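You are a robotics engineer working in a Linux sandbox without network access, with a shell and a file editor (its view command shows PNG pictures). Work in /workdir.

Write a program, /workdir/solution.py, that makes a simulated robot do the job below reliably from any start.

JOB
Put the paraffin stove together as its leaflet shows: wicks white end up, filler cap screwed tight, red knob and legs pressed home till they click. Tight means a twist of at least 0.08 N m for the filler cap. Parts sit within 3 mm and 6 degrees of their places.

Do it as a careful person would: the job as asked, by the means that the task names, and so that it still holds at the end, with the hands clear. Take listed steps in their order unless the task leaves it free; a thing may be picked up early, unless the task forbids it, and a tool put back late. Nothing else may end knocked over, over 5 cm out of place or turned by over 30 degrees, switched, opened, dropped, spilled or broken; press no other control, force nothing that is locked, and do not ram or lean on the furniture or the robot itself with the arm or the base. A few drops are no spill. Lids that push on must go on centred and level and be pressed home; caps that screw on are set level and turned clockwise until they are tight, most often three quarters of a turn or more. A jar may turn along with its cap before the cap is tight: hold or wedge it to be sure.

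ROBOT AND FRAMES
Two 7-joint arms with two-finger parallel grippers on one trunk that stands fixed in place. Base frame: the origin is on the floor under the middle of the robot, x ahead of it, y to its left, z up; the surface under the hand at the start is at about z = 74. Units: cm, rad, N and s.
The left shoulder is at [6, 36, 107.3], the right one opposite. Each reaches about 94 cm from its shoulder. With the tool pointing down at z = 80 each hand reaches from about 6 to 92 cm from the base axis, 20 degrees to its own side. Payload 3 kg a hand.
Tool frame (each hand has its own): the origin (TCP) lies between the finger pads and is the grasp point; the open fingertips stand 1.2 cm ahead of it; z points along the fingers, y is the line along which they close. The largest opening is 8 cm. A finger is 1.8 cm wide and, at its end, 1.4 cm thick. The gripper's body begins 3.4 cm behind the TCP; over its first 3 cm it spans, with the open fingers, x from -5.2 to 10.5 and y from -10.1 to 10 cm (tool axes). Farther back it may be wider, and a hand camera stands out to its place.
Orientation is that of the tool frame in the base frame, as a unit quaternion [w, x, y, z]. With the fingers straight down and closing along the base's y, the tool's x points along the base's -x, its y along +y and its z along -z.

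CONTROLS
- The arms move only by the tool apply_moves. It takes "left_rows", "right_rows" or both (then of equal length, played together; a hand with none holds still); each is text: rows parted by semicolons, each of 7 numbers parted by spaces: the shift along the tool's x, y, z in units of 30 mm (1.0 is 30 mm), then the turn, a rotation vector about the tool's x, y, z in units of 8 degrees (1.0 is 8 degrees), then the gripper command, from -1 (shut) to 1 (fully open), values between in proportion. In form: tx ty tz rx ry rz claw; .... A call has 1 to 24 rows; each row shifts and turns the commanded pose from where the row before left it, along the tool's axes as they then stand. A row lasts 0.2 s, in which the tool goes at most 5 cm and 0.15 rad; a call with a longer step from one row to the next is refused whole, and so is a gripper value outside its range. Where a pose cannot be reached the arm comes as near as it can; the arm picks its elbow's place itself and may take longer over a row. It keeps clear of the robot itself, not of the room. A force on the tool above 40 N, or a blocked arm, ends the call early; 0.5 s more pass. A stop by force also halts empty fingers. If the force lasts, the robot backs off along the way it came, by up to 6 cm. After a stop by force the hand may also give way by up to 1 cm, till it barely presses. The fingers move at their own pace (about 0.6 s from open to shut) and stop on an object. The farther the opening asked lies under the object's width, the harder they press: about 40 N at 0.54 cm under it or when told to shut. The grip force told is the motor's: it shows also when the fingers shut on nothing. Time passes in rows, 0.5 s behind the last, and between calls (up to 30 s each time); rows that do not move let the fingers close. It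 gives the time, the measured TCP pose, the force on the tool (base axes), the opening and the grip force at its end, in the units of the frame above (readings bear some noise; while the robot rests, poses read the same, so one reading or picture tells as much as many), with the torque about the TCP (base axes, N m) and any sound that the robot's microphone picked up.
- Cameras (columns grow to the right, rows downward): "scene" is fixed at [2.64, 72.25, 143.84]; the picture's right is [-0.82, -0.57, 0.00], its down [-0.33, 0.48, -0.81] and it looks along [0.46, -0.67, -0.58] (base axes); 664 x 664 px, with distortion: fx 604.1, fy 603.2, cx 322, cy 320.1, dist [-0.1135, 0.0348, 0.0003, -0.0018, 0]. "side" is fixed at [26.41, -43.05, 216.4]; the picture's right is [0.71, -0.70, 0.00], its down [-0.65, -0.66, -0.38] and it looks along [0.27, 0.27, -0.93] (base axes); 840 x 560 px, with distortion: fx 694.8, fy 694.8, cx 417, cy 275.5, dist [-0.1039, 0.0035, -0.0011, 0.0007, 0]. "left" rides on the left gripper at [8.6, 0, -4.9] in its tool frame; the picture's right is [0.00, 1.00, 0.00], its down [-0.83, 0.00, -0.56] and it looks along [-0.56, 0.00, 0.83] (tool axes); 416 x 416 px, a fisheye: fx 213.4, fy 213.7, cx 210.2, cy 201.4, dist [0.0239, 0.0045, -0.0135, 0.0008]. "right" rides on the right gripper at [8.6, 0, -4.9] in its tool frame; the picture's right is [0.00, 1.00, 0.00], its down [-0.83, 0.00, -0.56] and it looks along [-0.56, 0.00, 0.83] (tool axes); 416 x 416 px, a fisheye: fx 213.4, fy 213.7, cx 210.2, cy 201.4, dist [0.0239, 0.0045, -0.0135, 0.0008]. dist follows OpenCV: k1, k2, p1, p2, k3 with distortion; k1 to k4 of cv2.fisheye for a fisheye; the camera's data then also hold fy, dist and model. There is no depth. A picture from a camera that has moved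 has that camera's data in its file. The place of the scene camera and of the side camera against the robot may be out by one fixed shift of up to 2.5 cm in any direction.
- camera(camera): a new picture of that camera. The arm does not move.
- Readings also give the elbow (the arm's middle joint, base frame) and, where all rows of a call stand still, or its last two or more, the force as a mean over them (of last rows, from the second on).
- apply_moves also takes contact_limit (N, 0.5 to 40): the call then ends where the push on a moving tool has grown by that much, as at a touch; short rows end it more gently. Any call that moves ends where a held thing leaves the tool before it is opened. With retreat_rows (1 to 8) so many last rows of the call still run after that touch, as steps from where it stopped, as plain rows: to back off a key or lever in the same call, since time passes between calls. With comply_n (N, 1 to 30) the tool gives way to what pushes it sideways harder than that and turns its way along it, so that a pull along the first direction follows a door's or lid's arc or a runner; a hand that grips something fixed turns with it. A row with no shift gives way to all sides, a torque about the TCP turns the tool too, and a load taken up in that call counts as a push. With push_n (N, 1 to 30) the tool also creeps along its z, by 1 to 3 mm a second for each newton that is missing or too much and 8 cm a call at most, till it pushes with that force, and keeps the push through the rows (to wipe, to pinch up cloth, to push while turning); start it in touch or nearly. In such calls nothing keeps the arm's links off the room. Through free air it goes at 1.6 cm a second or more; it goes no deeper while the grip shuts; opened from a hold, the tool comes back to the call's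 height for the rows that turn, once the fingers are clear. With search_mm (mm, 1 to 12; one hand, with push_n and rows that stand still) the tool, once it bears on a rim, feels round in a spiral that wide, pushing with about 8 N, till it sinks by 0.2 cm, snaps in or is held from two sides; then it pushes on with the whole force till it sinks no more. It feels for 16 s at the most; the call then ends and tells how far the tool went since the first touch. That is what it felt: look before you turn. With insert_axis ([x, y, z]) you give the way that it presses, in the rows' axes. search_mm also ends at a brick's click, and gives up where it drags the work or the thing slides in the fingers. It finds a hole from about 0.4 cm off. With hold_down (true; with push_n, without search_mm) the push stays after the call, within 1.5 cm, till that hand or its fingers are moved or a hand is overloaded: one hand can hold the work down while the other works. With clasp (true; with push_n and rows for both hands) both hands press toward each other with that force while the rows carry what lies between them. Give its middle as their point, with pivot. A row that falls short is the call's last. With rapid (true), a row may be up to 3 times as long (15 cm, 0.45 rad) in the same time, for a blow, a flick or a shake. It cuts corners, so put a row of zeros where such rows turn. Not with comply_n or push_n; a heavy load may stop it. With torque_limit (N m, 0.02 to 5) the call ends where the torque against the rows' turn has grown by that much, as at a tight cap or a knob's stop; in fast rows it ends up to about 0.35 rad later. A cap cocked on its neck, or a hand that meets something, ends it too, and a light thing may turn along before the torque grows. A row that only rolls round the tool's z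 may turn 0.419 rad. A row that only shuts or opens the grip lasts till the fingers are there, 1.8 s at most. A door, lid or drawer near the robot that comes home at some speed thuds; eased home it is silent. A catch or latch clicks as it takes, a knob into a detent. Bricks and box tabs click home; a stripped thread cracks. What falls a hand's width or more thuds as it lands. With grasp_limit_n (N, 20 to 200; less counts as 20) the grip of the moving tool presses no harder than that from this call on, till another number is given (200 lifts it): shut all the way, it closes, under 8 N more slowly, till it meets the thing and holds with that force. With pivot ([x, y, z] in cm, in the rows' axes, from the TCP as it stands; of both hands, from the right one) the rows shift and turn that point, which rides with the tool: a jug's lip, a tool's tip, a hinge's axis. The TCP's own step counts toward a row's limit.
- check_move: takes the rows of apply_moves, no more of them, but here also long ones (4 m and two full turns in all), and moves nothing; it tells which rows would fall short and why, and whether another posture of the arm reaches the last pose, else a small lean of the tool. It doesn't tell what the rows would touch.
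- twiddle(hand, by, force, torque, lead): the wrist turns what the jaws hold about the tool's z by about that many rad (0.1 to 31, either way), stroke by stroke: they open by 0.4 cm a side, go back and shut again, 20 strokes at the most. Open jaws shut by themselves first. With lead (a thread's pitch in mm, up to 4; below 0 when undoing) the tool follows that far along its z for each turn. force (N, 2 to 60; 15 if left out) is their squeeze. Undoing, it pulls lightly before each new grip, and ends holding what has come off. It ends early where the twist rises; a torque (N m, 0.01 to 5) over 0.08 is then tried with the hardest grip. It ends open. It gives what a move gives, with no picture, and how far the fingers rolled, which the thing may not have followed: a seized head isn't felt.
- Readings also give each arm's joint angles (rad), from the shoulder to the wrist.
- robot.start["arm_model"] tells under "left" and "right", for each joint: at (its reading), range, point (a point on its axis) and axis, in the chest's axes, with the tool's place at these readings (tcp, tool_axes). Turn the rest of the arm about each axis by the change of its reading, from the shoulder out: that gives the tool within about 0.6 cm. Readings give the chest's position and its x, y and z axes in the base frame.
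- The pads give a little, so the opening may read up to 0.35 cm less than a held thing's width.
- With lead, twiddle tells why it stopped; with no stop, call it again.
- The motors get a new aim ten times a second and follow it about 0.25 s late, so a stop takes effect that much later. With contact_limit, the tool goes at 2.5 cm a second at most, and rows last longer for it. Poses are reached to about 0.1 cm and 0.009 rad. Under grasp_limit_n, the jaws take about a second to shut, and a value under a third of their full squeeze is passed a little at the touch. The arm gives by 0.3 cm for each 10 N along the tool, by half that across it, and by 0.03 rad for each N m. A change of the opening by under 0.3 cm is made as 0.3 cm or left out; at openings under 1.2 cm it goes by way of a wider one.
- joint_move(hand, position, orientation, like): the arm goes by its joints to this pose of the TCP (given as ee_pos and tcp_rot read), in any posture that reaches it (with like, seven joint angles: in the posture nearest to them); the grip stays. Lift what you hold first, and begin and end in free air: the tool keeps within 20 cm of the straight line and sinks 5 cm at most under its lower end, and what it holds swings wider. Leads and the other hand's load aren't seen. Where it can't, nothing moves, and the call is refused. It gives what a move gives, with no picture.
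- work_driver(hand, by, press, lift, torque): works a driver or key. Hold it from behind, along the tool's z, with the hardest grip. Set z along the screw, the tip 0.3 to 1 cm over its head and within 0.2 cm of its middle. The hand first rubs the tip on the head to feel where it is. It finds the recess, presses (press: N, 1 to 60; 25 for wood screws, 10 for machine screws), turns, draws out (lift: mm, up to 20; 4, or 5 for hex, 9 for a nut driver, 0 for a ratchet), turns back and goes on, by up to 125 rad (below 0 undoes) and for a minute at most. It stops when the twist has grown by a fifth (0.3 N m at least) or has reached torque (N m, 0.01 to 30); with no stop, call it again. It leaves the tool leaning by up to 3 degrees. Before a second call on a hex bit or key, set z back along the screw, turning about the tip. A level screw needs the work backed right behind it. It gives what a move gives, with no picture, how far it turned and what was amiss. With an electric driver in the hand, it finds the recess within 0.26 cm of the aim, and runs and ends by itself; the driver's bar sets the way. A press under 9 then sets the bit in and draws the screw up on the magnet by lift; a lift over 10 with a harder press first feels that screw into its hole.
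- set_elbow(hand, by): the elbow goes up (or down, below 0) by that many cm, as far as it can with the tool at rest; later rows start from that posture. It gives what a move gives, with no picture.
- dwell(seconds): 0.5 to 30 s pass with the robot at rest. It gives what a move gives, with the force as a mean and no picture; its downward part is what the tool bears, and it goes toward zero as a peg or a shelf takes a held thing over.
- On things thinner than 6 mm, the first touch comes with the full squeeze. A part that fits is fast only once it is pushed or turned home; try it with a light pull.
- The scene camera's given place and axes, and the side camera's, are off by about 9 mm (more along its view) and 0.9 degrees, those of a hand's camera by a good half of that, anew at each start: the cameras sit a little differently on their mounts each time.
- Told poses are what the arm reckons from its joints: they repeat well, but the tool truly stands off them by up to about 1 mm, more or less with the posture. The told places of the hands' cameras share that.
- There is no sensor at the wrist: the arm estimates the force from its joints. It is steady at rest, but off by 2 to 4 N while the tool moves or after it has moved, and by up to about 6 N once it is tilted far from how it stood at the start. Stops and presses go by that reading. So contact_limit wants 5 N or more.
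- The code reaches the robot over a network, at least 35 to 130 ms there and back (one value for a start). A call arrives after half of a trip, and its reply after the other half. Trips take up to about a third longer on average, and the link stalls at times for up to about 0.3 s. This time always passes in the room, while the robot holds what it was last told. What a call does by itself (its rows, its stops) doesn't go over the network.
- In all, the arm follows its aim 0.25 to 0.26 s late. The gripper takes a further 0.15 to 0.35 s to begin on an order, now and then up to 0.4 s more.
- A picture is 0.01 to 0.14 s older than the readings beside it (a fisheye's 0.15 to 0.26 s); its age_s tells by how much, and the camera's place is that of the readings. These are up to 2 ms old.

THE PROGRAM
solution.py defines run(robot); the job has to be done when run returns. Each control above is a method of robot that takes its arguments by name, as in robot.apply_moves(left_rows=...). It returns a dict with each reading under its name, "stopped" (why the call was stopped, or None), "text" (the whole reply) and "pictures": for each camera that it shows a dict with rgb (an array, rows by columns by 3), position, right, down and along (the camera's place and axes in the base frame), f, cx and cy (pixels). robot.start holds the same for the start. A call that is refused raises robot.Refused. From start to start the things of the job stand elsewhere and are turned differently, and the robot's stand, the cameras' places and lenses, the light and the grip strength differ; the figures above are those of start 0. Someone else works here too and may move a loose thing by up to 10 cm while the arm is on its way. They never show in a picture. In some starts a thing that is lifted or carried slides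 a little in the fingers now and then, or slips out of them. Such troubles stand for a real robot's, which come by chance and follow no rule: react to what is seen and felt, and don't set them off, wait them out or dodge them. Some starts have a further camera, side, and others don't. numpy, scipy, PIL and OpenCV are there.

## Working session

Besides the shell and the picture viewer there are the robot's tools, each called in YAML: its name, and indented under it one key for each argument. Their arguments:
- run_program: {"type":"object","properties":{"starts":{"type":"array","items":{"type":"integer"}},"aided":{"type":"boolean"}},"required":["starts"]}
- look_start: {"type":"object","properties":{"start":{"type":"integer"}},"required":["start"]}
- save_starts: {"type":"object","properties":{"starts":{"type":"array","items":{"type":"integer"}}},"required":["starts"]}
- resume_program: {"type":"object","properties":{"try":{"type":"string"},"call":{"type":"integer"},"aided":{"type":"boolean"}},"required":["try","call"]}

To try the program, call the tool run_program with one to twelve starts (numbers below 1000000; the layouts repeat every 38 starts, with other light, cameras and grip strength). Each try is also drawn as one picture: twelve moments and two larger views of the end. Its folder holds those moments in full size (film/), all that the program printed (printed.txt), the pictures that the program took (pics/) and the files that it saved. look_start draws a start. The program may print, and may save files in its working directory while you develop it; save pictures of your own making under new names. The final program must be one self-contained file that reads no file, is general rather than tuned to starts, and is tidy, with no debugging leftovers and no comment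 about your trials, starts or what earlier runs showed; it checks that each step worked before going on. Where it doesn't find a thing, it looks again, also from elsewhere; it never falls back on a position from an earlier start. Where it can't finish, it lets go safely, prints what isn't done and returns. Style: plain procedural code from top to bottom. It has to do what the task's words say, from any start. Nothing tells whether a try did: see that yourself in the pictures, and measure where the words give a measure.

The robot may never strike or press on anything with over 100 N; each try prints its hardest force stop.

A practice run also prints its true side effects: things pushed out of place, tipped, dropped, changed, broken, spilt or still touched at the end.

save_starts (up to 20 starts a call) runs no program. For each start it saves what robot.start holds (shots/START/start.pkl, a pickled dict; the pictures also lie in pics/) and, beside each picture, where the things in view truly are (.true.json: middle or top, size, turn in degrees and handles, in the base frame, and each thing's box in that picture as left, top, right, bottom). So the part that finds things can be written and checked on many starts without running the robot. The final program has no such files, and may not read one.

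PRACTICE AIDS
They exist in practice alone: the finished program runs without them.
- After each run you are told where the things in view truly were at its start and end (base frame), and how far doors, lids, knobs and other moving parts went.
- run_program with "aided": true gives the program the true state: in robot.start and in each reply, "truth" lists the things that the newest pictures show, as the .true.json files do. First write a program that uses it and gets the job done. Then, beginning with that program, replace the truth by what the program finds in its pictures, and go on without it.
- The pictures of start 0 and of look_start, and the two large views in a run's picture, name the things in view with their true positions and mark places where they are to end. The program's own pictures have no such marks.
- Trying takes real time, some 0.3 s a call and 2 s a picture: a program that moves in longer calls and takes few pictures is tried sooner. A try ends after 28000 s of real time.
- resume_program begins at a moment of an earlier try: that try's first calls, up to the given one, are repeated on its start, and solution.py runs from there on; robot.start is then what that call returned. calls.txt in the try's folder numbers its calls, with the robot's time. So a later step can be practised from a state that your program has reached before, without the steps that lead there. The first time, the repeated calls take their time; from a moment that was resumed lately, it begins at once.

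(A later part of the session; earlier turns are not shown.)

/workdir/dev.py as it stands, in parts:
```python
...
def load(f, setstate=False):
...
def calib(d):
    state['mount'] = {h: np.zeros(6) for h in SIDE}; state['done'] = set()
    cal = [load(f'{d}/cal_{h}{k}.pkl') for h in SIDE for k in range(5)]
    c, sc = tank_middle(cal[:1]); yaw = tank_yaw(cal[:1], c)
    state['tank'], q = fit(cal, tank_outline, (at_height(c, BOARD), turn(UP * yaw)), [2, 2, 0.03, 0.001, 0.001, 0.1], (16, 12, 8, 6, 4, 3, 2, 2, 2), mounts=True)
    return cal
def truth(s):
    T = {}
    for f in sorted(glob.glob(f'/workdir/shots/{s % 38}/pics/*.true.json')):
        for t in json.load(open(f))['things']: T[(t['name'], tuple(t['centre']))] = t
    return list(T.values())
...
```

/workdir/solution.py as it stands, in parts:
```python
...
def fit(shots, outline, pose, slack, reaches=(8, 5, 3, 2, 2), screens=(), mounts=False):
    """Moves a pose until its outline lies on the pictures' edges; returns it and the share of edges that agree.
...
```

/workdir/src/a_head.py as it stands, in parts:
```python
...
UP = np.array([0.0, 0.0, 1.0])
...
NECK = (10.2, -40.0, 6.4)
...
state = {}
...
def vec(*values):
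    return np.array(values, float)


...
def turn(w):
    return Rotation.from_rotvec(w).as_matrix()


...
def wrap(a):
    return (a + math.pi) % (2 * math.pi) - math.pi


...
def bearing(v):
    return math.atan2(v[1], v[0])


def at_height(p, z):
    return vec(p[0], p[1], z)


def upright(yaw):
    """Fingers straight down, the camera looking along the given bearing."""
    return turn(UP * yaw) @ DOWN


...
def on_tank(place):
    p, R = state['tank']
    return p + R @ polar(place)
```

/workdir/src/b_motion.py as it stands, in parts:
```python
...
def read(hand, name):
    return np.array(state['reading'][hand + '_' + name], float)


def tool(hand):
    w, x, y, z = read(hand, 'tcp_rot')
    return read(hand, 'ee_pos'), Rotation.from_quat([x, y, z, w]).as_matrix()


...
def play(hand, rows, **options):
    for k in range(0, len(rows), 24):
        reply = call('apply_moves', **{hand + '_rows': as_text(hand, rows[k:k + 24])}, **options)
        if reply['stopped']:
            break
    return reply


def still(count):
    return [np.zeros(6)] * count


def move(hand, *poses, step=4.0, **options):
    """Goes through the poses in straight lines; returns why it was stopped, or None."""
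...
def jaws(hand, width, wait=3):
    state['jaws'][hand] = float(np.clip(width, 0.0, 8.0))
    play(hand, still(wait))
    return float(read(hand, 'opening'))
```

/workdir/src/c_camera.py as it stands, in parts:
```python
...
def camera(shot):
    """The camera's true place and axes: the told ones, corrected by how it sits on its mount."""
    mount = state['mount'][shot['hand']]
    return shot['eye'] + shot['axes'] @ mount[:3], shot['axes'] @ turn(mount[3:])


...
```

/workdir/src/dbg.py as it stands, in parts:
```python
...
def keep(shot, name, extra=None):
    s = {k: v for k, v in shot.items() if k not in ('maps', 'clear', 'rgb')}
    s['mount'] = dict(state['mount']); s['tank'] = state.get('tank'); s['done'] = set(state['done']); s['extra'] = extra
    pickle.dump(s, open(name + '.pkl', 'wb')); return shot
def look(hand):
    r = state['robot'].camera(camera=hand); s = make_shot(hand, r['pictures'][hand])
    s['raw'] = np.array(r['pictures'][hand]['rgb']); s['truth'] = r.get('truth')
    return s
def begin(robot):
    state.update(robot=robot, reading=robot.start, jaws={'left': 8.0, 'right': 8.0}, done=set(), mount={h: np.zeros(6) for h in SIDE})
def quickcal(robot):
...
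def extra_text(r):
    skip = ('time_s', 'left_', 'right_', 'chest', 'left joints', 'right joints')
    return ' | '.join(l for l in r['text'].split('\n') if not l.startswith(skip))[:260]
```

```bash
cd /workdir && cat build.sh && ls src && wc -l src/*.py && cat src/a_head.py src/b_motion.py
```

```text
#!/bin/bash
# build.sh [extra files in src]  -> solution.py
cd /workdir; cat src/[a-z]_*.py > solution.py; for f in "$@"; do cat src/$f.py >> solution.py; done; python3 -m py_compile solution.py
a_head.py
b_motion.py
base0.py
c_camera.py
d_tank.py
dbg.py
e1.py
e2.py
e3.py
e4.py
e5.py
   95 src/a_head.py
   80 src/b_motion.py
   39 src/base0.py
  235 src/c_camera.py
   57 src/d_tank.py
   30 src/dbg.py
   25 src/e1.py
   29 src/e2.py
   30 src/e3.py
   17 src/e4.py
   25 src/e5.py
  662 total
"""Puts the wick stove together in the order of its leaflet. Lengths are in cm, angles in rad."""
import math

import cv2
import numpy as np
from scipy.ndimage import map_coordinates
from scipy.spatial.transform import Rotation

UP = np.array([0.0, 0.0, 1.0])
DOWN = np.diag([-1.0, 1.0, -1.0])
SIDE = {'left': 1.0, 'right': -1.0}
OTHER = {'left': 'right', 'right': 'left'}
TABLE, BOARD = 74.0, 75.2

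# Places on the tank: radius, bearing in degrees and height above its foot.
NECK = (10.2, -40.0, 6.4)
SPINDLE = (10.2, -140.0, 6.8)
TUBES = [(3.9, 22.5 + 45.0 * k, 7.8) for k in range(8)]
SOCKETS = [(9.2, 30.0 + 120.0 * k, 7.2) for k in range(3)]

# Weights of red, green and blue. Wood comes to about zero in 'red' and 'brass'; grey and white are below zero in 'brass'.
TINTS = {'light': np.array([1.0, 1.0, 1.0]), 'green': np.array([-3.0, 3.0, 0.0]), 'red': np.array([3.0, -6.0, 3.0]),
         'brass': np.array([0.0, 3.0, -4.2]), 'blue': np.array([0.0, 0.0, 3.0]), 'warm': np.array([3.0, 0.0, -3.0])}

state = {}


class Trouble(Exception):
    """A step went wrong and has to be begun again."""


# ---------------------------------------------------------------- geometry

def vec(*values):
    return np.array(values, float)


def norm(v):
    return float(np.linalg.norm(v))


def unit(v):
    return np.asarray(v, float) / (norm(v) + 1e-12)


def turn(w):
    return Rotation.from_rotvec(w).as_matrix()


def turn_of(R):
    return Rotation.from_matrix(R).as_rotvec()


def swing(a, b):
    """The shortest rotation that takes direction a to direction b."""
    axis = np.cross(a, b)
    if norm(axis) < 1e-9:
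        axis = np.cross(a, [0.6, 0.8, 0.0])
    return turn(unit(axis) * angle(a, b))


def angle(a, b):
    return math.acos(np.clip(unit(a) @ unit(b), -1.0, 1.0))


def wrap(a):
    return (a + math.pi) % (2 * math.pi) - math.pi


def flat(a):
    return vec(math.cos(a), math.sin(a), 0.0)


def bearing(v):
    return math.atan2(v[1], v[0])


def at_height(p, z):
    return vec(p[0], p[1], z)


def upright(yaw):
    """Fingers straight down, the camera looking along the given bearing."""
    return turn(UP * yaw) @ DOWN


def polar(place):
    return place[0] * flat(math.radians(place[1])) + UP * place[2]


def on_tank(place):
    p, R = state['tank']
    return p + R @ polar(place)


# ---------------------------------------------------------------- moving

def call(name, **arguments):
    state['reading'] = getattr(state['robot'], name)(**arguments)
    return state['reading']


def read(hand, name):
    return np.array(state['reading'][hand + '_' + name], float)


def tool(hand):
    w, x, y, z = read(hand, 'tcp_rot')
    return read(hand, 'ee_pos'), Rotation.from_quat([x, y, z, w]).as_matrix()


def yaw_and_lean(hand, R):
    """Splits an orientation into a yaw within the wrist's range and a lean from the vertical."""
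    lean = swing(-UP, R[:, 2])
    middle = -0.85 * SIDE[hand]
    return middle + wrap(bearing(-(lean.T @ R)[:, 0]) - middle), turn_of(lean)


def rows_between(hand, start, end, step):
    (p0, R0), (p1, R1) = start, end
    (yaw0, lean0), (yaw1, lean1) = yaw_and_lean(hand, R0), yaw_and_lean(hand, R1)
    if abs(wrap(yaw1 - yaw0)) < 0.3:
        yaw1 = yaw0 + wrap(yaw1 - yaw0)
    swept = abs(yaw1 - yaw0) + norm(lean1 - lean0)
    count = max(1, math.ceil(max(norm(p1 - p0) / step, swept / 0.145)))
    rows, R = [], R0
    for k in range(1, count + 1):
        following = turn(lean0 + (lean1 - lean0) * k / count) @ upright(yaw0 + (yaw1 - yaw0) * k / count)
        rows.append(np.r_[R.T @ (p1 - p0) / count / 3.0, turn_of(R.T @ following) / math.radians(8)])
        R = following
    return rows


def as_text(hand, rows):
    claw = state['jaws'][hand] / 4.0 - 1.0
    return '; '.join(' '.join('%.5f' % v for v in [*row, claw]) for row in rows)


def play(hand, rows, **options):
    for k in range(0, len(rows), 24):
        reply = call('apply_moves', **{hand + '_rows': as_text(hand, rows[k:k + 24])}, **options)
        if reply['stopped']:
            break
    return reply


def still(count):
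    return [np.zeros(6)] * count


def move(hand, *poses, step=4.0, **options):
    """Goes through the poses in straight lines; returns why it was stopped, or None."""
    rows, last = [], tool(hand)
    for pose in poses:
        rows += rows_between(hand, last, pose, step)
        last = pose
    return play(hand, rows + still(1), **options)['stopped']


def settle(hand, p, R, within=0.04):
    """Moves to a pose and takes out what is left of the error."""
    for _ in range(4):
        now, turned = tool(hand)
        if norm(now - p) < within and norm(turn_of(turned.T @ R)) < 0.1 * within:
            return
        if move(hand, (p, R), step=2.0):
            raise Trouble('the %s hand was stopped' % hand)


def jaws(hand, width, wait=3):
    state['jaws'][hand] = float(np.clip(width, 0.0, 8.0))
    play(hand, still(wait))
    return float(read(hand, 'opening'))
```

```bash
cd /workdir && cat src/c_camera.py src/d_tank.py src/dbg.py dev.py
```

```text
# ---------------------------------------------------------------- seeing

def make_shot(hand, picture):
    rgb = cv2.GaussianBlur(np.asarray(picture['rgb'], np.float32), (0, 0), 0.6)
    shot = {'hand': hand, 'rgb': rgb, 'tool': tool(hand), 'gap': float(read(hand, 'opening')),
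            'eye': np.array(picture['position'], float),
            'axes': np.array([picture['right'], picture['down'], picture['along']], float).T,
            'focus': vec(picture['f'], picture['fy']), 'centre': vec(picture['cx'], picture['cy']),
            'lens': np.array(picture['dist'], float)}
    shot['clear'] = clear_view(shot)
    return shot


def look(hand):
    return make_shot(hand, state['robot'].camera(camera=hand)['pictures'][hand])


def tint(shot, name):
    """How much of a colour each pixel has, whatever its brightness."""
    return (shot['rgb'] @ TINTS[name] / (shot['rgb'].sum(2) + 30.0)).astype(np.float32)


def camera(shot):
    """The camera's true place and axes: the told ones, corrected by how it sits on its mount."""
    mount = state['mount'][shot['hand']]
    return shot['eye'] + shot['axes'] @ mount[:3], shot['axes'] @ turn(mount[3:])


def lens_gain(shot, theta):
    k, t = shot['lens'], theta * theta
    return 1 + t * (k[0] + t * (k[1] + t * (k[2] + t * k[3])))


def project(shot, points):
    eye, axes = camera(shot)
    q = (np.asarray(points) - eye) @ axes
    radius = np.hypot(q[..., 0], q[..., 1]) + 1e-9
    theta = np.minimum(np.arctan2(radius, q[..., 2]), 1.45)
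    return q[..., :2] * (theta * lens_gain(shot, theta) / radius)[..., None] * shot['focus'] + shot['centre']


def sight(shot, pixels):
    """The directions in which the pixels look."""
    q = (np.asarray(pixels, float) - shot['centre']) / shot['focus']
    radius = np.linalg.norm(q, axis=-1) + 1e-9
    theta = radius
    for _ in range(6):
        theta = radius / lens_gain(shot, np.minimum(theta, 1.45))
    rays = np.concatenate([q * (np.sin(theta) / radius)[..., None], np.cos(theta)[..., None]], -1)
    return rays @ camera(shot)[1].T


def on_level(shot, pixels, z):
    eye, rays = camera(shot)[0], sight(shot, pixels)
    return eye + rays * ((z - eye[2]) / np.minimum(rays[..., 2], -0.05))[..., None]


def corners(xs, ys, zs):
    return np.array([[x, y, z] for x in xs for y in ys for z in zs], float)


def clear_view(shot):
    """The part of a picture that neither the lens's rim nor the hand itself covers."""
    height, width = shot['rgb'].shape[:2]
    mask = np.zeros((height, width), np.uint8)
    cv2.circle(mask, tuple(int(v) for v in shot['centre']), int(1.09 * shot['focus'][0]), 1, -1)
    mask[:3], mask[:, :3], mask[:, -3:] = 0, 0, 0
    p, R = shot['tool']
    half = shot['gap'] / 2
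    edge = project(shot, p + np.array([[3.0, y, -3.3] for y in np.linspace(-12, 12, 13)]) @ R.T)
    cv2.fillPoly(mask, [np.vstack([edge, [[width * 2, height], [-width, height]]]).astype(np.int32)], 0)
    for side in (-1, 1):
        tip = corners((-1, 1), (side * (half - 0.05), side * (half + 1.55)), (1.3, -1.0))
        root = corners((-1.1, 1.1), (side * (half + 0.4), side * (half + 3.0)), (-2.0, -3.6))
        for piece in (tip, np.vstack([tip[1::2], root])):
            cv2.fillConvexPoly(mask, cv2.convexHull(project(shot, p + piece @ R.T).astype(np.int32)), 0)
    return mask.astype(np.float32)


def sample(image, pixels):
    if image.ndim == 3:
        return np.stack([sample(image[..., k], pixels) for k in range(3)], -1)
    return map_coordinates(image, [pixels[..., 1], pixels[..., 0]], order=1, mode='constant')


def grid(middle, reach, cell):
    """Ground points round a middle, as rows along x and columns along y."""
    xs, ys = (middle[k] + np.arange(-reach[k], reach[k] + cell / 2, cell) for k in (0, 1))
    return np.stack([*np.meshgrid(xs, ys, indexing='ij'), np.zeros((len(xs), len(ys)))], -1)


def from_above(shot, image, points):
    """An image of the shot laid over the given points, and where they are in view."""
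    pixels = project(shot, points).astype(np.float32)
    return tuple(cv2.remap(layer, pixels, None, cv2.INTER_LINEAR) for layer in (image, shot['clear']))


def ramp(values, low, high):
    return np.clip((values - low) / (high - low), 0.0, 1.0).astype(np.float32)


def annulus(inner, outer, cell):
    steps = np.arange(-math.ceil(outer / cell), math.ceil(outer / cell) + 1) * cell
    radius = np.hypot(*np.meshgrid(steps, steps))
    kernel = ((radius >= inner) & (radius <= outer)).astype(np.float32)
    return kernel / kernel.sum()


def spread(image, kernel):
    return cv2.filter2D(np.asarray(image, np.float32), -1, kernel, borderType=cv2.BORDER_CONSTANT)


def peak(score):
    return np.unravel_index(np.argmax(score), score.shape)


# ---------------------------------------------------------------- fitting outlines to pictures
# An outline is a list of curves in a part's own frame: (tint, kind, points, tangents, outward normals).
# The kind is +1 where the tint is higher inside, -1 where it is lower, 0 for either, 'line' for a thin bright line.

def circle(middle, radius, count):
    a = (np.arange(count) + 0.5) * 2 * math.pi / count
    normals = np.stack([np.cos(a), np.sin(a), 0 * a], 1)
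    return middle + radius * normals, np.cross(UP, normals), normals


def only(curve, keep):
    return tuple(array[keep] for array in curve)


def facing(eye, curve):
    return ((eye - curve[0]) * curve[2]).sum(1) > 0


def cylinder(eye, radius, low, high, count, ends=(True, True), sides=8):
    """The silhouette of a cylinder round the z axis."""
    pieces = []
    for z, sign, wanted in ((low, -1, ends[0]), (high, 1, ends[1])):
        points, tangents, normals = rim = circle(UP * z, radius, count)
        keep = (facing(eye, rim) != ((eye[2] - z) * sign > 0)) & wanted
        pieces.append((points[keep], tangents[keep], normals[keep] + sign * UP))
    distance = math.hypot(eye[0], eye[1])
    for side in (-1, 1) if distance > 1.1 * radius else ():
        normal = flat(bearing(eye) + side * math.acos(radius / distance))
        heights = low + (high - low) * (np.arange(sides) + 0.5) / sides
        pieces.append((radius * normal + np.outer(heights, UP), np.tile(UP, (sides, 1)), np.tile(normal, (sides, 1))))
    return tuple(np.concatenate(column) for column in zip(*pieces))


def behind(eye, points, foot, axis, radius, length):
    """Which points a cylinder hides from the eye."""
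    start = eye - foot
    ways = points - eye
    h0, dh = start @ axis, ways @ axis + 1e-9
    a, b = start - h0 * axis, ways - np.outer(dh, axis)
    ends = np.sort(np.stack([-h0 / dh, (length - h0) / dh]), 0)
    low, high = np.maximum(ends[0], 0.0), np.minimum(ends[1], 0.985)
    t = np.clip(-(b @ a) / ((b * b).sum(1) + 1e-9), low, np.maximum(low, high))
    return (low < high) & (np.linalg.norm(a + t[:, None] * b, axis=1) < radius)


def edges(shot, outline, pose, reach, screens):
    """Looks across the outline for edges: the points, the pixels they move per cm, the gaps and their weights."""
    p, R = pose
    eye = camera(shot)[0]
    steps = np.arange(-reach - 2, reach + 2.01, 0.5)
    found = []
    for name, kind, points, tangents, normals in outline((eye - p) @ R):
        points = p + points @ R.T
        pixels = project(shot, points)
        keep = sample(shot['clear'], pixels) > 0.99
        for screen in screens:
            keep &= ~behind(eye, points, *screen)
        if not keep.any():
            continue
        points, pixels, tangents, normals = points[keep], pixels[keep], tangents[keep] @ R.T, normals[keep] @ R.T
        rates = (project(shot, points[:, None] + 0.01 * np.eye(3)) - pixels[:, None]) / 0.01
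        along = np.einsum('ni,nij->nj', tangents, rates)
        across = np.stack([along[:, 1], -along[:, 0]], 1) / (np.linalg.norm(along, axis=1)[:, None] + 1e-9)
        across *= np.where(np.einsum('ni,nij,nj->n', normals, rates, across) < 0, -1.0, 1.0)[:, None]
        line = pixels[:, None] + steps[:, None] * across[:, None]
        colours = sample(shot['rgb'], line)
        v = colours @ TINTS[name] / (colours.sum(2).mean(1, keepdims=True) + 60.0)
        if kind == 'line':
            response = 2 * (v[:, 4:-4] - 0.5 * (v[:, :-8] + v[:, 8:]))
        else:
            response = v[:, 2:-6] - v[:, 6:-2]
            response = response * kind if kind else np.abs(response)
        response = response * (sample(shot['clear'], line[:, 4:-4]) > 0.99)
        offsets = steps[4:-4]
        best = np.clip((response * np.exp(-0.7 * (offsets / reach) ** 2)).argmax(1), 1, len(offsets) - 2)
        a, b, c = (response[np.arange(len(best)), best + k] for k in (-1, 0, 1))
        gaps = offsets[best] + 0.25 * np.clip((c - a) / np.maximum(2 * b - a - c, 1e-6), -2, 2)
        weights = ramp(b, 0.02, 0.12) * (b > np.maximum(a, c) - 0.1 * b)
        found.append((points, np.einsum('nij,nj->ni', rates, across), gaps, weights))
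    if not found:
        return np.zeros((0, 3)), np.zeros((0, 3)), np.zeros(0), np.zeros(0)
    return tuple(np.concatenate(column) for column in zip(*found))


def fit(shots, outline, pose, slack, reaches=(8, 5, 3, 2, 2), screens=(), mounts=False):
    """Moves a pose until its outline lies on the pictures' edges; returns it and the share of edges that agree.

    slack tells how far the pose may be off, in shift and turn. With mounts the cameras' seats are fitted too.
    """
    p, R = pose
    moved = np.zeros(6)
    slack = np.r_[slack, ([0.7] * 3 + [0.012] * 3) * 2] if mounts else np.array(slack, float)
    for reach in reaches:
        blocks = []
        for shot in shots:
            points, rates, gaps, weights = edges(shot, outline, (p, R), reach, screens)
            J = np.zeros((len(gaps), len(slack)))
            J[:, :6] = np.hstack([rates, np.cross(points - p, rates)])
            if mounts:
                eye, axes = camera(shot)
                k = 6 if shot['hand'] == 'left' else 12
                J[:, k:k + 6] = -np.hstack([rates @ axes, np.cross(points - eye, rates) @ axes])
            blocks.append((J, gaps, weights))
        J, gaps, weights = (np.concatenate(column) for column in zip(*blocks))
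        if len(gaps) < 8:
            return (p, R), 0.0
        so_far = np.r_[moved, state['mount']['left'], state['mount']['right']][:len(slack)]
        change = np.zeros(len(slack))
        for scale in (reach, reach / 2, reach / 3, reach / 4, reach / 4):
            w = weights / (1 + ((gaps - J @ change) / scale) ** 2) ** 2 / max(1.0, reach / 2)
            change = np.linalg.solve(J.T @ (J * w[:, None]) + np.diag(slack ** -2.0),
                                     J.T @ (w * gaps) - so_far / slack ** 2)
        p, R, moved = p + change[:3], turn(change[3:6]) @ R, moved + change[:6]
        if mounts:
            state['mount']['left'] = so_far[6:12] + change[6:12]
            state['mount']['right'] = so_far[12:] + change[12:]
    return (p, R), float(np.mean(weights * (np.abs(gaps - J @ change) < 0.9)))


# ---------------------------------------------------------------- the tank

def tank_outline(eye):
    done = state['done']
    shoulder = circle(UP * 4.93, 11.68, 80)
    curves = [('green', 1, *only(shoulder, ~facing(eye, shoulder))), ('green', -1, *circle(UP * 6.3, 7.69, 70))]
    foot = circle(UP * 0.1, 11.95, 80)
    curves.append(('green', 1, *only(foot, facing(eye, circle(UP * 0.1, 14.0, 80)))))
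    for k, tube in enumerate(TUBES):
        if ('wick', k) not in done and 'outer sleeve' not in done:
            curves.append(('light', 'line', *circle(polar(tube), 0.70, 12)))
    for k, socket in enumerate(SOCKETS):
        if ('leg', k) not in done:
            curves.append(('light', 'line', *circle(polar(socket), 0.845, 20)))
    if 'filler cap' not in done:
        curves.append(('light', 1, *circle(polar(NECK), 0.76, 16)))
    if 'red knob' not in done:
        curves.append(('green', -1, *circle(polar(SPINDLE) - UP * 1.4, 0.85, 16)))
    return curves


def tank_middle(shots):
    """Where a green ring round a grey or covered middle shows best, and how well."""
    cell = 0.4
    points = grid((62, 0), (42, 56), cell) + UP * (BOARD + 5.3)
    ring, core = annulus(8.3, 11.2, cell), annulus(0.0, 7.0, cell)
    total, views = 0.0, 0.0
    for shot in shots:
        green, seen = from_above(shot, ramp(tint(shot, 'green'), 0.0, 0.2), points)
        wood = from_above(shot, ramp(tint(shot, 'warm'), 0.2, 0.35), points)[0]
        total = total + spread(green * seen, ring) - spread((0.5 * green + wood) * seen, core)
        views = views + spread(seen, ring)
    score = total / np.maximum(views, 0.8)
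    return points[peak(score)], float(score.max())


def tank_yaw(shots, middle):
    """The yaw that puts the neck and the spindle on the spots that are not green."""
    degrees = np.arange(360)
    ring = np.stack([np.cos(np.radians(degrees)), np.sin(np.radians(degrees)), 0.0 * degrees], 1)
    profile = np.zeros(360)
    for shot in shots:
        for radius in (9.8, 10.2, 10.6):
            pixels = project(shot, at_height(middle, BOARD + 5.7) + radius * ring)
            profile += sample(ramp(tint(shot, 'green'), 0.05, -0.05) * shot['clear']
                              * ramp(tint(shot, 'warm'), 0.15, 0.4), pixels)
    profile = sum(np.roll(profile, k) for k in range(-4, 5))
    score = np.sqrt(np.roll(profile, -int(NECK[1]))) + np.sqrt(np.roll(profile, -int(SPINDLE[1])))
    return math.radians(np.argmax(score))


def view_pose(target, yaw, ahead, above, lean=(0.0, 0.0)):
    """A pose from which the target lies so far towards the camera's side of the fingers and so far beyond them."""
    R = upright(yaw) @ turn([*lean, 0.0])
    return target - R[:, 0] * ahead - R[:, 2] * above, R


import pickle, time
np.set_printoptions(precision=2, suppress=True, linewidth=160)
def keep(shot, name, extra=None):
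    s = {k: v for k, v in shot.items() if k not in ('maps', 'clear', 'rgb')}
    s['mount'] = dict(state['mount']); s['tank'] = state.get('tank'); s['done'] = set(state['done']); s['extra'] = extra
    pickle.dump(s, open(name + '.pkl', 'wb')); return shot
def look(hand):
    r = state['robot'].camera(camera=hand); s = make_shot(hand, r['pictures'][hand])
    s['raw'] = np.array(r['pictures'][hand]['rgb']); s['truth'] = r.get('truth')
    return s
def begin(robot):
    state.update(robot=robot, reading=robot.start, jaws={'left': 8.0, 'right': 8.0}, done=set(), mount={h: np.zeros(6) for h in SIDE})
def quickcal(robot):
    shots = [make_shot(h, robot.start['pictures'][h]) for h in SIDE]
    c, score = tank_middle(shots)
    c = at_height(c, BOARD + 7)
    cal = []
    for hand in ('right', 'left'):
        o = OTHER[hand]; s = SIDE[hand]
        move(o, (at_height(tool(o)[0], 103), DOWN), (vec(c[0] - 8, c[1] - 38 * s, 105), DOWN))
        for k, (yaw, ahead, above, lean) in enumerate([(0, 6, 13, (0, 0)), (-1.2 * s, 5, 8, (0, 0)), (0, 0, 8, (0, 0.4)), (1.0 * s, 5, 8, (0, 0)), (0, 3, 6, (0, 0))]):
            move(hand, view_pose(c, yaw, ahead, above, lean))
            cal.append(keep(look(hand), 'cal_%s%d' % (hand, k)))
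    c, sc = tank_middle(cal[:1]); yaw = tank_yaw(cal[:1], c)
    state['tank'], q = fit(cal, tank_outline, (at_height(c, BOARD), turn(UP * yaw)), [2, 2, 0.03, 0.001, 0.001, 0.1], (16, 12, 8, 6, 4, 3, 2, 2, 2), mounts=True)
    move('left', (at_height(c, 100), DOWN))
    pickle.dump((state['tank'], state['mount']), open('calib.pkl', 'wb'))
def extra_text(r):
    skip = ('time_s', 'left_', 'right_', 'chest', 'left joints', 'right joints')
    return ' | '.join(l for l in r['text'].split('\n') if not l.startswith(skip))[:260]
import pickle, glob, json, sys, time
for _f in sorted(glob.glob('/workdir/src/[a-z]_*.py')): exec(compile(open(_f).read(), _f, 'exec'))
np.set_printoptions(precision=3, suppress=True, linewidth=160)
state.update(done=set(), mount={h: np.zeros(6) for h in SIDE})
def load(f, setstate=False):
    s = pickle.load(open(f, 'rb'))
    h = s['hand']; q = Rotation.from_matrix(s['tool'][1]).as_quat()
    state['reading'] = {h + '_tcp_rot': [q[3], *q[:3]], h + '_ee_pos': s['tool'][0], h + '_opening': s['gap']}
    pic = dict(rgb=s['raw'], position=s['eye'], right=s['axes'][:, 0], down=s['axes'][:, 1], along=s['axes'][:, 2], f=s['focus'][0], fy=s['focus'][1], cx=s['centre'][0], cy=s['centre'][1], dist=s['lens'])
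    if setstate:
        state['mount'] = dict(s['mount']); state['done'] = set(s['done'])
        if s['tank'] is not None: state['tank'] = s['tank']
    o = make_shot(h, pic); o['raw'] = s['raw']; o['truth'] = s.get('truth'); o['name'] = f.split('/')[-1][:-4]; o['extra'] = s.get('extra'); return o
def calib(d):
    state['mount'] = {h: np.zeros(6) for h in SIDE}; state['done'] = set()
    cal = [load(f'{d}/cal_{h}{k}.pkl') for h in SIDE for k in range(5)]
    c, sc = tank_middle(cal[:1]); yaw = tank_yaw(cal[:1], c)
    state['tank'], q = fit(cal, tank_outline, (at_height(c, BOARD), turn(UP * yaw)), [2, 2, 0.03, 0.001, 0.001, 0.1], (16, 12, 8, 6, 4, 3, 2, 2, 2), mounts=True)
    return cal
def truth(s):
    T = {}
    for f in sorted(glob.glob(f'/workdir/shots/{s % 38}/pics/*.true.json')):
        for t in json.load(open(f))['things']: T[(t['name'], tuple(t['centre']))] = t
    return list(T.values())
def draw(shot, items=(), sc=2, at=None, half=60):
    im = cv2.resize(np.ascontiguousarray(shot['raw'][:, :, ::-1]), None, fx=sc, fy=sc, interpolation=cv2.INTER_CUBIC)
    for outline, (p, R) in items:
        for c in outline((camera(shot)[0] - p) @ R):
            for u in project(shot, p + c[2] @ R.T): cv2.circle(im, tuple((((u + 0.5) * sc - 0.5) * 16).astype(int)), 12, (255, 0, 255), -1, cv2.LINE_AA, 4)
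    if at is not None:
        u = project(shot, at) * sc; im = cv2.getRectSubPix(im, (int(2 * half * sc), int(2 * half * sc)), (float(u[0]), float(u[1])))
    cv2.putText(im, shot['name'], (4, 14), 0, 0.45, (0, 255, 255), 1)
    return im
def show(ims, cols, out='/workdir/pics/v.png'):
    h = max(i.shape[0] for i in ims); w = max(i.shape[1] for i in ims)
    ims = [cv2.copyMakeBorder(i, 0, h - i.shape[0], 0, w - i.shape[1], 0) for i in ims]
    while len(ims) % cols: ims.append(np.zeros_like(ims[0]))
    cv2.imwrite(out, np.vstack([np.hstack(ims[i:i + cols]) for i in range(0, len(ims), cols)]))
```

```bash
cd /workdir && cat src/e5.py && cat > /tmp/t.py <<'EOF'
exec(open('/workdir/dev.py').read())
for s in (0,4,5,8,13,14,16,18,20,23,28):
    d=f'runs/008_start{s}'
    t0,m0=pickle.load(open(d+'/calib.pkl','rb'))
    cal=calib(d)
    p,R=state['tank']
    tt=[t for t in truth(s) if 'tank' in t['name']][0]
    _,q=fit(cal,tank_outline,state['tank'],[2,2,.03,.001,.001,.1],(2,))
    print(s,p,round(math.degrees(bearing(R[:,0])),1),tt['centre'],tt.get('yaw', tt.get('turn')),round(q,2),p-t0[0],np.abs(state['mount']['left']-m0['left']).max().round(3))
print([ (t['name'],t['centre']) for t in truth(28)])
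print(truth(28)[0])
EOF
python3 /tmp/t.py
```

```text
def eye_pose(eye, yaw, lean=0.0):
    R = upright(yaw) @ turn([0, lean, 0])
    return eye - R @ vec(8.6, 0, -4.9), R
def run(robot):
    begin(robot); quickcal(robot)
    c = state['tank'][0]
    T = robot.start['truth']
    def true(n): return [np.array(t['centre']) for t in T if t['name'] == n]
    for hand in ('left', 'right'):
        s = SIDE[hand]; shots = []
        for k, (dx, dy) in enumerate([(-16, 16), (-12, 40), (6, 28)]):
            move(hand, eye_pose(vec(c[0] + dx, c[1] + s * dy, 106), 0, 0.3))
            shots.append(keep(look(hand), 'sv_%s%d' % (hand, k)))
        if hand == 'left':
            pts = grid((c[0] - 5, c[1] + 22), (28, 30), 0.3) + UP * 76.5
            m = sum(spread(np.prod(from_above(sh, ramp(sh['maps']['red'], 0.6, 1.0), pts), 0), annulus(0, 1.2, 0.3)) for sh in shots)
            legs = true('stove leg')
            items = [('knob', pts[peak(m)], 96), ('cap', true('filler cap')[0], 96), ('legs', max(legs, key=lambda v: v[1]), 99), ('pan', true('pan support')[0], 97)]
        else:
            items = [('wicks', np.mean(true('wick'), 0), 93), ('inner', true('inner flame sleeve')[0], 97), ('outer', true('outer flame sleeve')[0], 98), ('shield', true('heat shield')[0], 100)]
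        for name, p, z in items:
            for k, (dx, dy) in enumerate([(-1, 0), (-8, 7), (-8, -7)]):
                move(hand, eye_pose(vec(p[0] + dx, p[1] + dy, z), 0, 0.15))
                keep(look(hand), '%s%d' % (name, k), p)
        move(hand, (at_height(tool(hand)[0], 103), DOWN), (vec(c[0] - 8, c[1] + 38 * s, 105), DOWN))
0 [68.918  7.307 75.212] -2.6 [68.9, 7.3, 79.1] -3.0 0.73 [ 0.001 -0.002  0.003] 0.026
4 [59.095 -3.79  75.171] -91.0 [59.1, -3.7, 79.1] -91.0 0.79 [ 0.    -0.002  0.004] 0.019
5 [69.312 -0.532 75.206] 176.5 [69.4, -0.6, 79.1] 176.0 0.45 [-0.001  0.008 -0.017] 0.016
8 [54.656 -1.965 75.185] -91.3 [54.7, -1.9, 79.1] -91.0 0.75 [-0.001  0.005 -0.003] 0.016
13 [44.933 10.359 75.191] -90.1 [44.9, 10.4, 79.1] -90.0 0.79 [ 0.006 -0.    -0.01 ] 0.009
14 [60.963  3.095 75.206] -89.7 [61.0, 3.2, 79.1] -90.0 0.76 [ 0.006 -0.008  0.004] 0.028
16 [50.609 -3.167 75.19 ] -93.1 [50.6, -3.2, 79.1] -93.0 0.76 [ 0.002 -0.004 -0.005] 0.005
18 [58.42  -1.78  75.161] -93.3 [58.4, -1.7, 79.1] -93.0 0.78 [-0.008  0.008 -0.   ] 0.009
20 [ 65.483 -10.563  75.168] -93.1 [65.5, -10.6, 79.1] -93.0 0.79 [0.007 0.001 0.   ] 0.025
23 [67.741 -1.756 75.157] 83.6 [67.7, -1.8, 79.1] 84.0 0.79 [ 0.006  0.002 -0.017] 0.016
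28 [60.143  1.861 75.154] -91.0 [60.2, 1.9, 79.1] -91.0 0.72 [-0.148 -0.02  -0.021] 0.138
[('stove tank', [60.2, 1.9, 79.1]), ('wick', [51.0, -15.5, 77.5]), ('wick', [51.0, -19.5, 77.5]), ('wick', [50.9, -23.5, 77.5]), ('wick', [50.9, -27.5, 77.5]), ('wick', [56.0, -15.5, 77.5]), ('wick', [56.0, -19.5, 77.5]), ('wick', [55.9, -23.5, 77.5]), ('heat shield', [75.5, -37.6, 79.8]), ('wick', [55.9, -27.5, 77.5]), ('inner flame sleeve', [54.5, -36.5, 79.5]), ('outer flame sleeve', [82.0, -4.0, 79.0]), ('pan support', [72.4, 39.2, 76.6]), ('stove leg', [52.1, 35.5, 81.5]), ('stove leg', [52.0, 30.0, 81.5]), ('filler cap', [54.7, 20.2, 76.1])]
{'name': 'stove tank', 'centre': [60.2, 1.9, 79.1], 'size': [24.0, 24.0, 7.8], 'yaw': -91.0, 'tilt': 0, 'foot_top_z': [75.2, 83.0], 'box': [343, 300, 401, 340]}
```

View /workdir/shots/28/pics/000_scene.png

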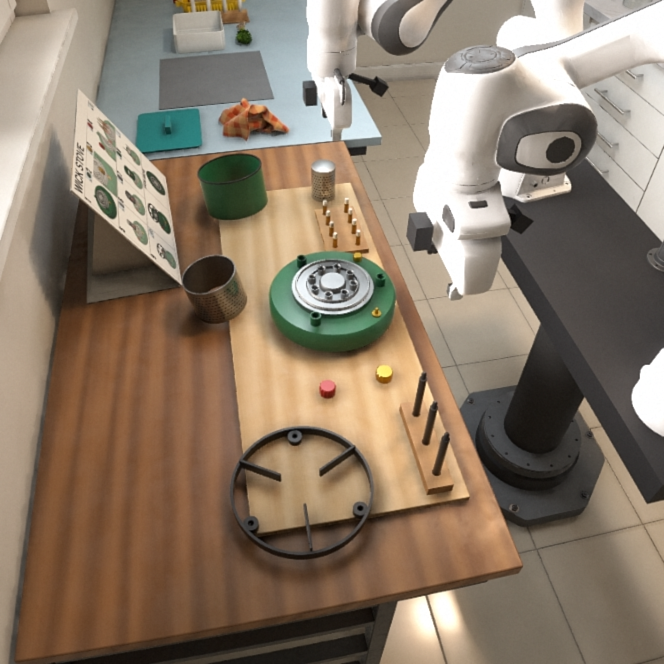

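```bash
cd /workdir && cat >> src/dbg.py <<'EOF'
def rep(hand, label=''):
    r = state['reading']; p, R = tool(hand)
    print('%-10s t%.0f' % (label, r['time_s']), p, 'yaw %.2f' % bearing(-R[:, 0]), 'F', read(hand, 'ft_force').round(1), 'T', read(hand, 'torque').round(3), 'o%.2f g%.0f' % (read(hand, 'opening'), read(hand, 'grip_force')), r.get('stopped') or '', {k: v for k, v in r.items() if 'sound' in k or 'heard' in k} or '', extra_text(r))
def true(n): return [np.array(t['centre']) for t in state['robot'].start['truth'] if n in t['name']]
def eye_pose(eye, yaw, lean=0.0):
    R = upright(yaw) @ turn([0, lean, 0])
    return eye - R @ vec(8.6, 0, -4.9), R
def snap(name, cam='scene'):
    from PIL import Image
    Image.fromarray(np.array(state['robot'].camera(camera=cam)['pictures'][cam]['rgb']).astype(np.uint8)).save(name + '.png')
EOF
cat > src/e6.py <<'EOF'
def run(robot):
    begin(robot); quickcal(robot)
    h = 'left'
    c, TR = state['tank']; print(c)
    cap = true('filler cap')[0]
    neck = on_tank(NECK); print('neck', neck)
    radial = bearing(neck - c)
    print(radial)
    y0 = wrap(radial + math.pi)   # camera side towards the tank's middle or away
    print('y0', y0)
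    R = upright(y0 - 0.6)
    jaws(h, 4.5, 1)
    move(h, (at_height(cap, 95), R), (at_height(cap, 80), R)); move(h, (at_height(cap, 76.9), R), step=1.0); rep(h, 'at cap')
    print(state['reading']['text'])
    print(list(state['reading']))
    jaws(h, 0); rep(h, 'shut')
    move(h, (at_height(cap, 90), R)); keep(look(h), 'held')
    R = upright(y0 + 0.6)
    move(h, (at_height(neck, 90), R), (at_height(neck, 84.2), R)); rep(h, 'over'); keep(look(h), 'over')
    move(h, (at_height(neck, 81.6), R), step=0.2, contact_limit=6); rep(h, 'touch'); keep(look(h), 'touch')
    play(h, still(3), push_n=6); rep(h, 'push')
    for k in range(8):
        rows = [np.r_[0, 0, 0, 0, 0, 0.2 / math.radians(8)]] * 6
        play(h, rows, torque_limit=0.15, push_n=5); rep(h, 'stroke%d' % k)
        stop = state['reading']['stopped']
        if stop: play(h, still(3)); rep(h, 'rest')
        jaws(h, 3.7)
        if stop: break
        p, _ = tool(h); move(h, (p, R)); jaws(h, 0); rep(h, 'regrip')
    p, R = tool(h); move(h, (p + UP * 5, R)); keep(look(h), 'end')
    move(h, (p + UP * 20 + vec(0, 20, 0), R))
EOF
./build.sh dbg e6
```

```text
(no output)
```

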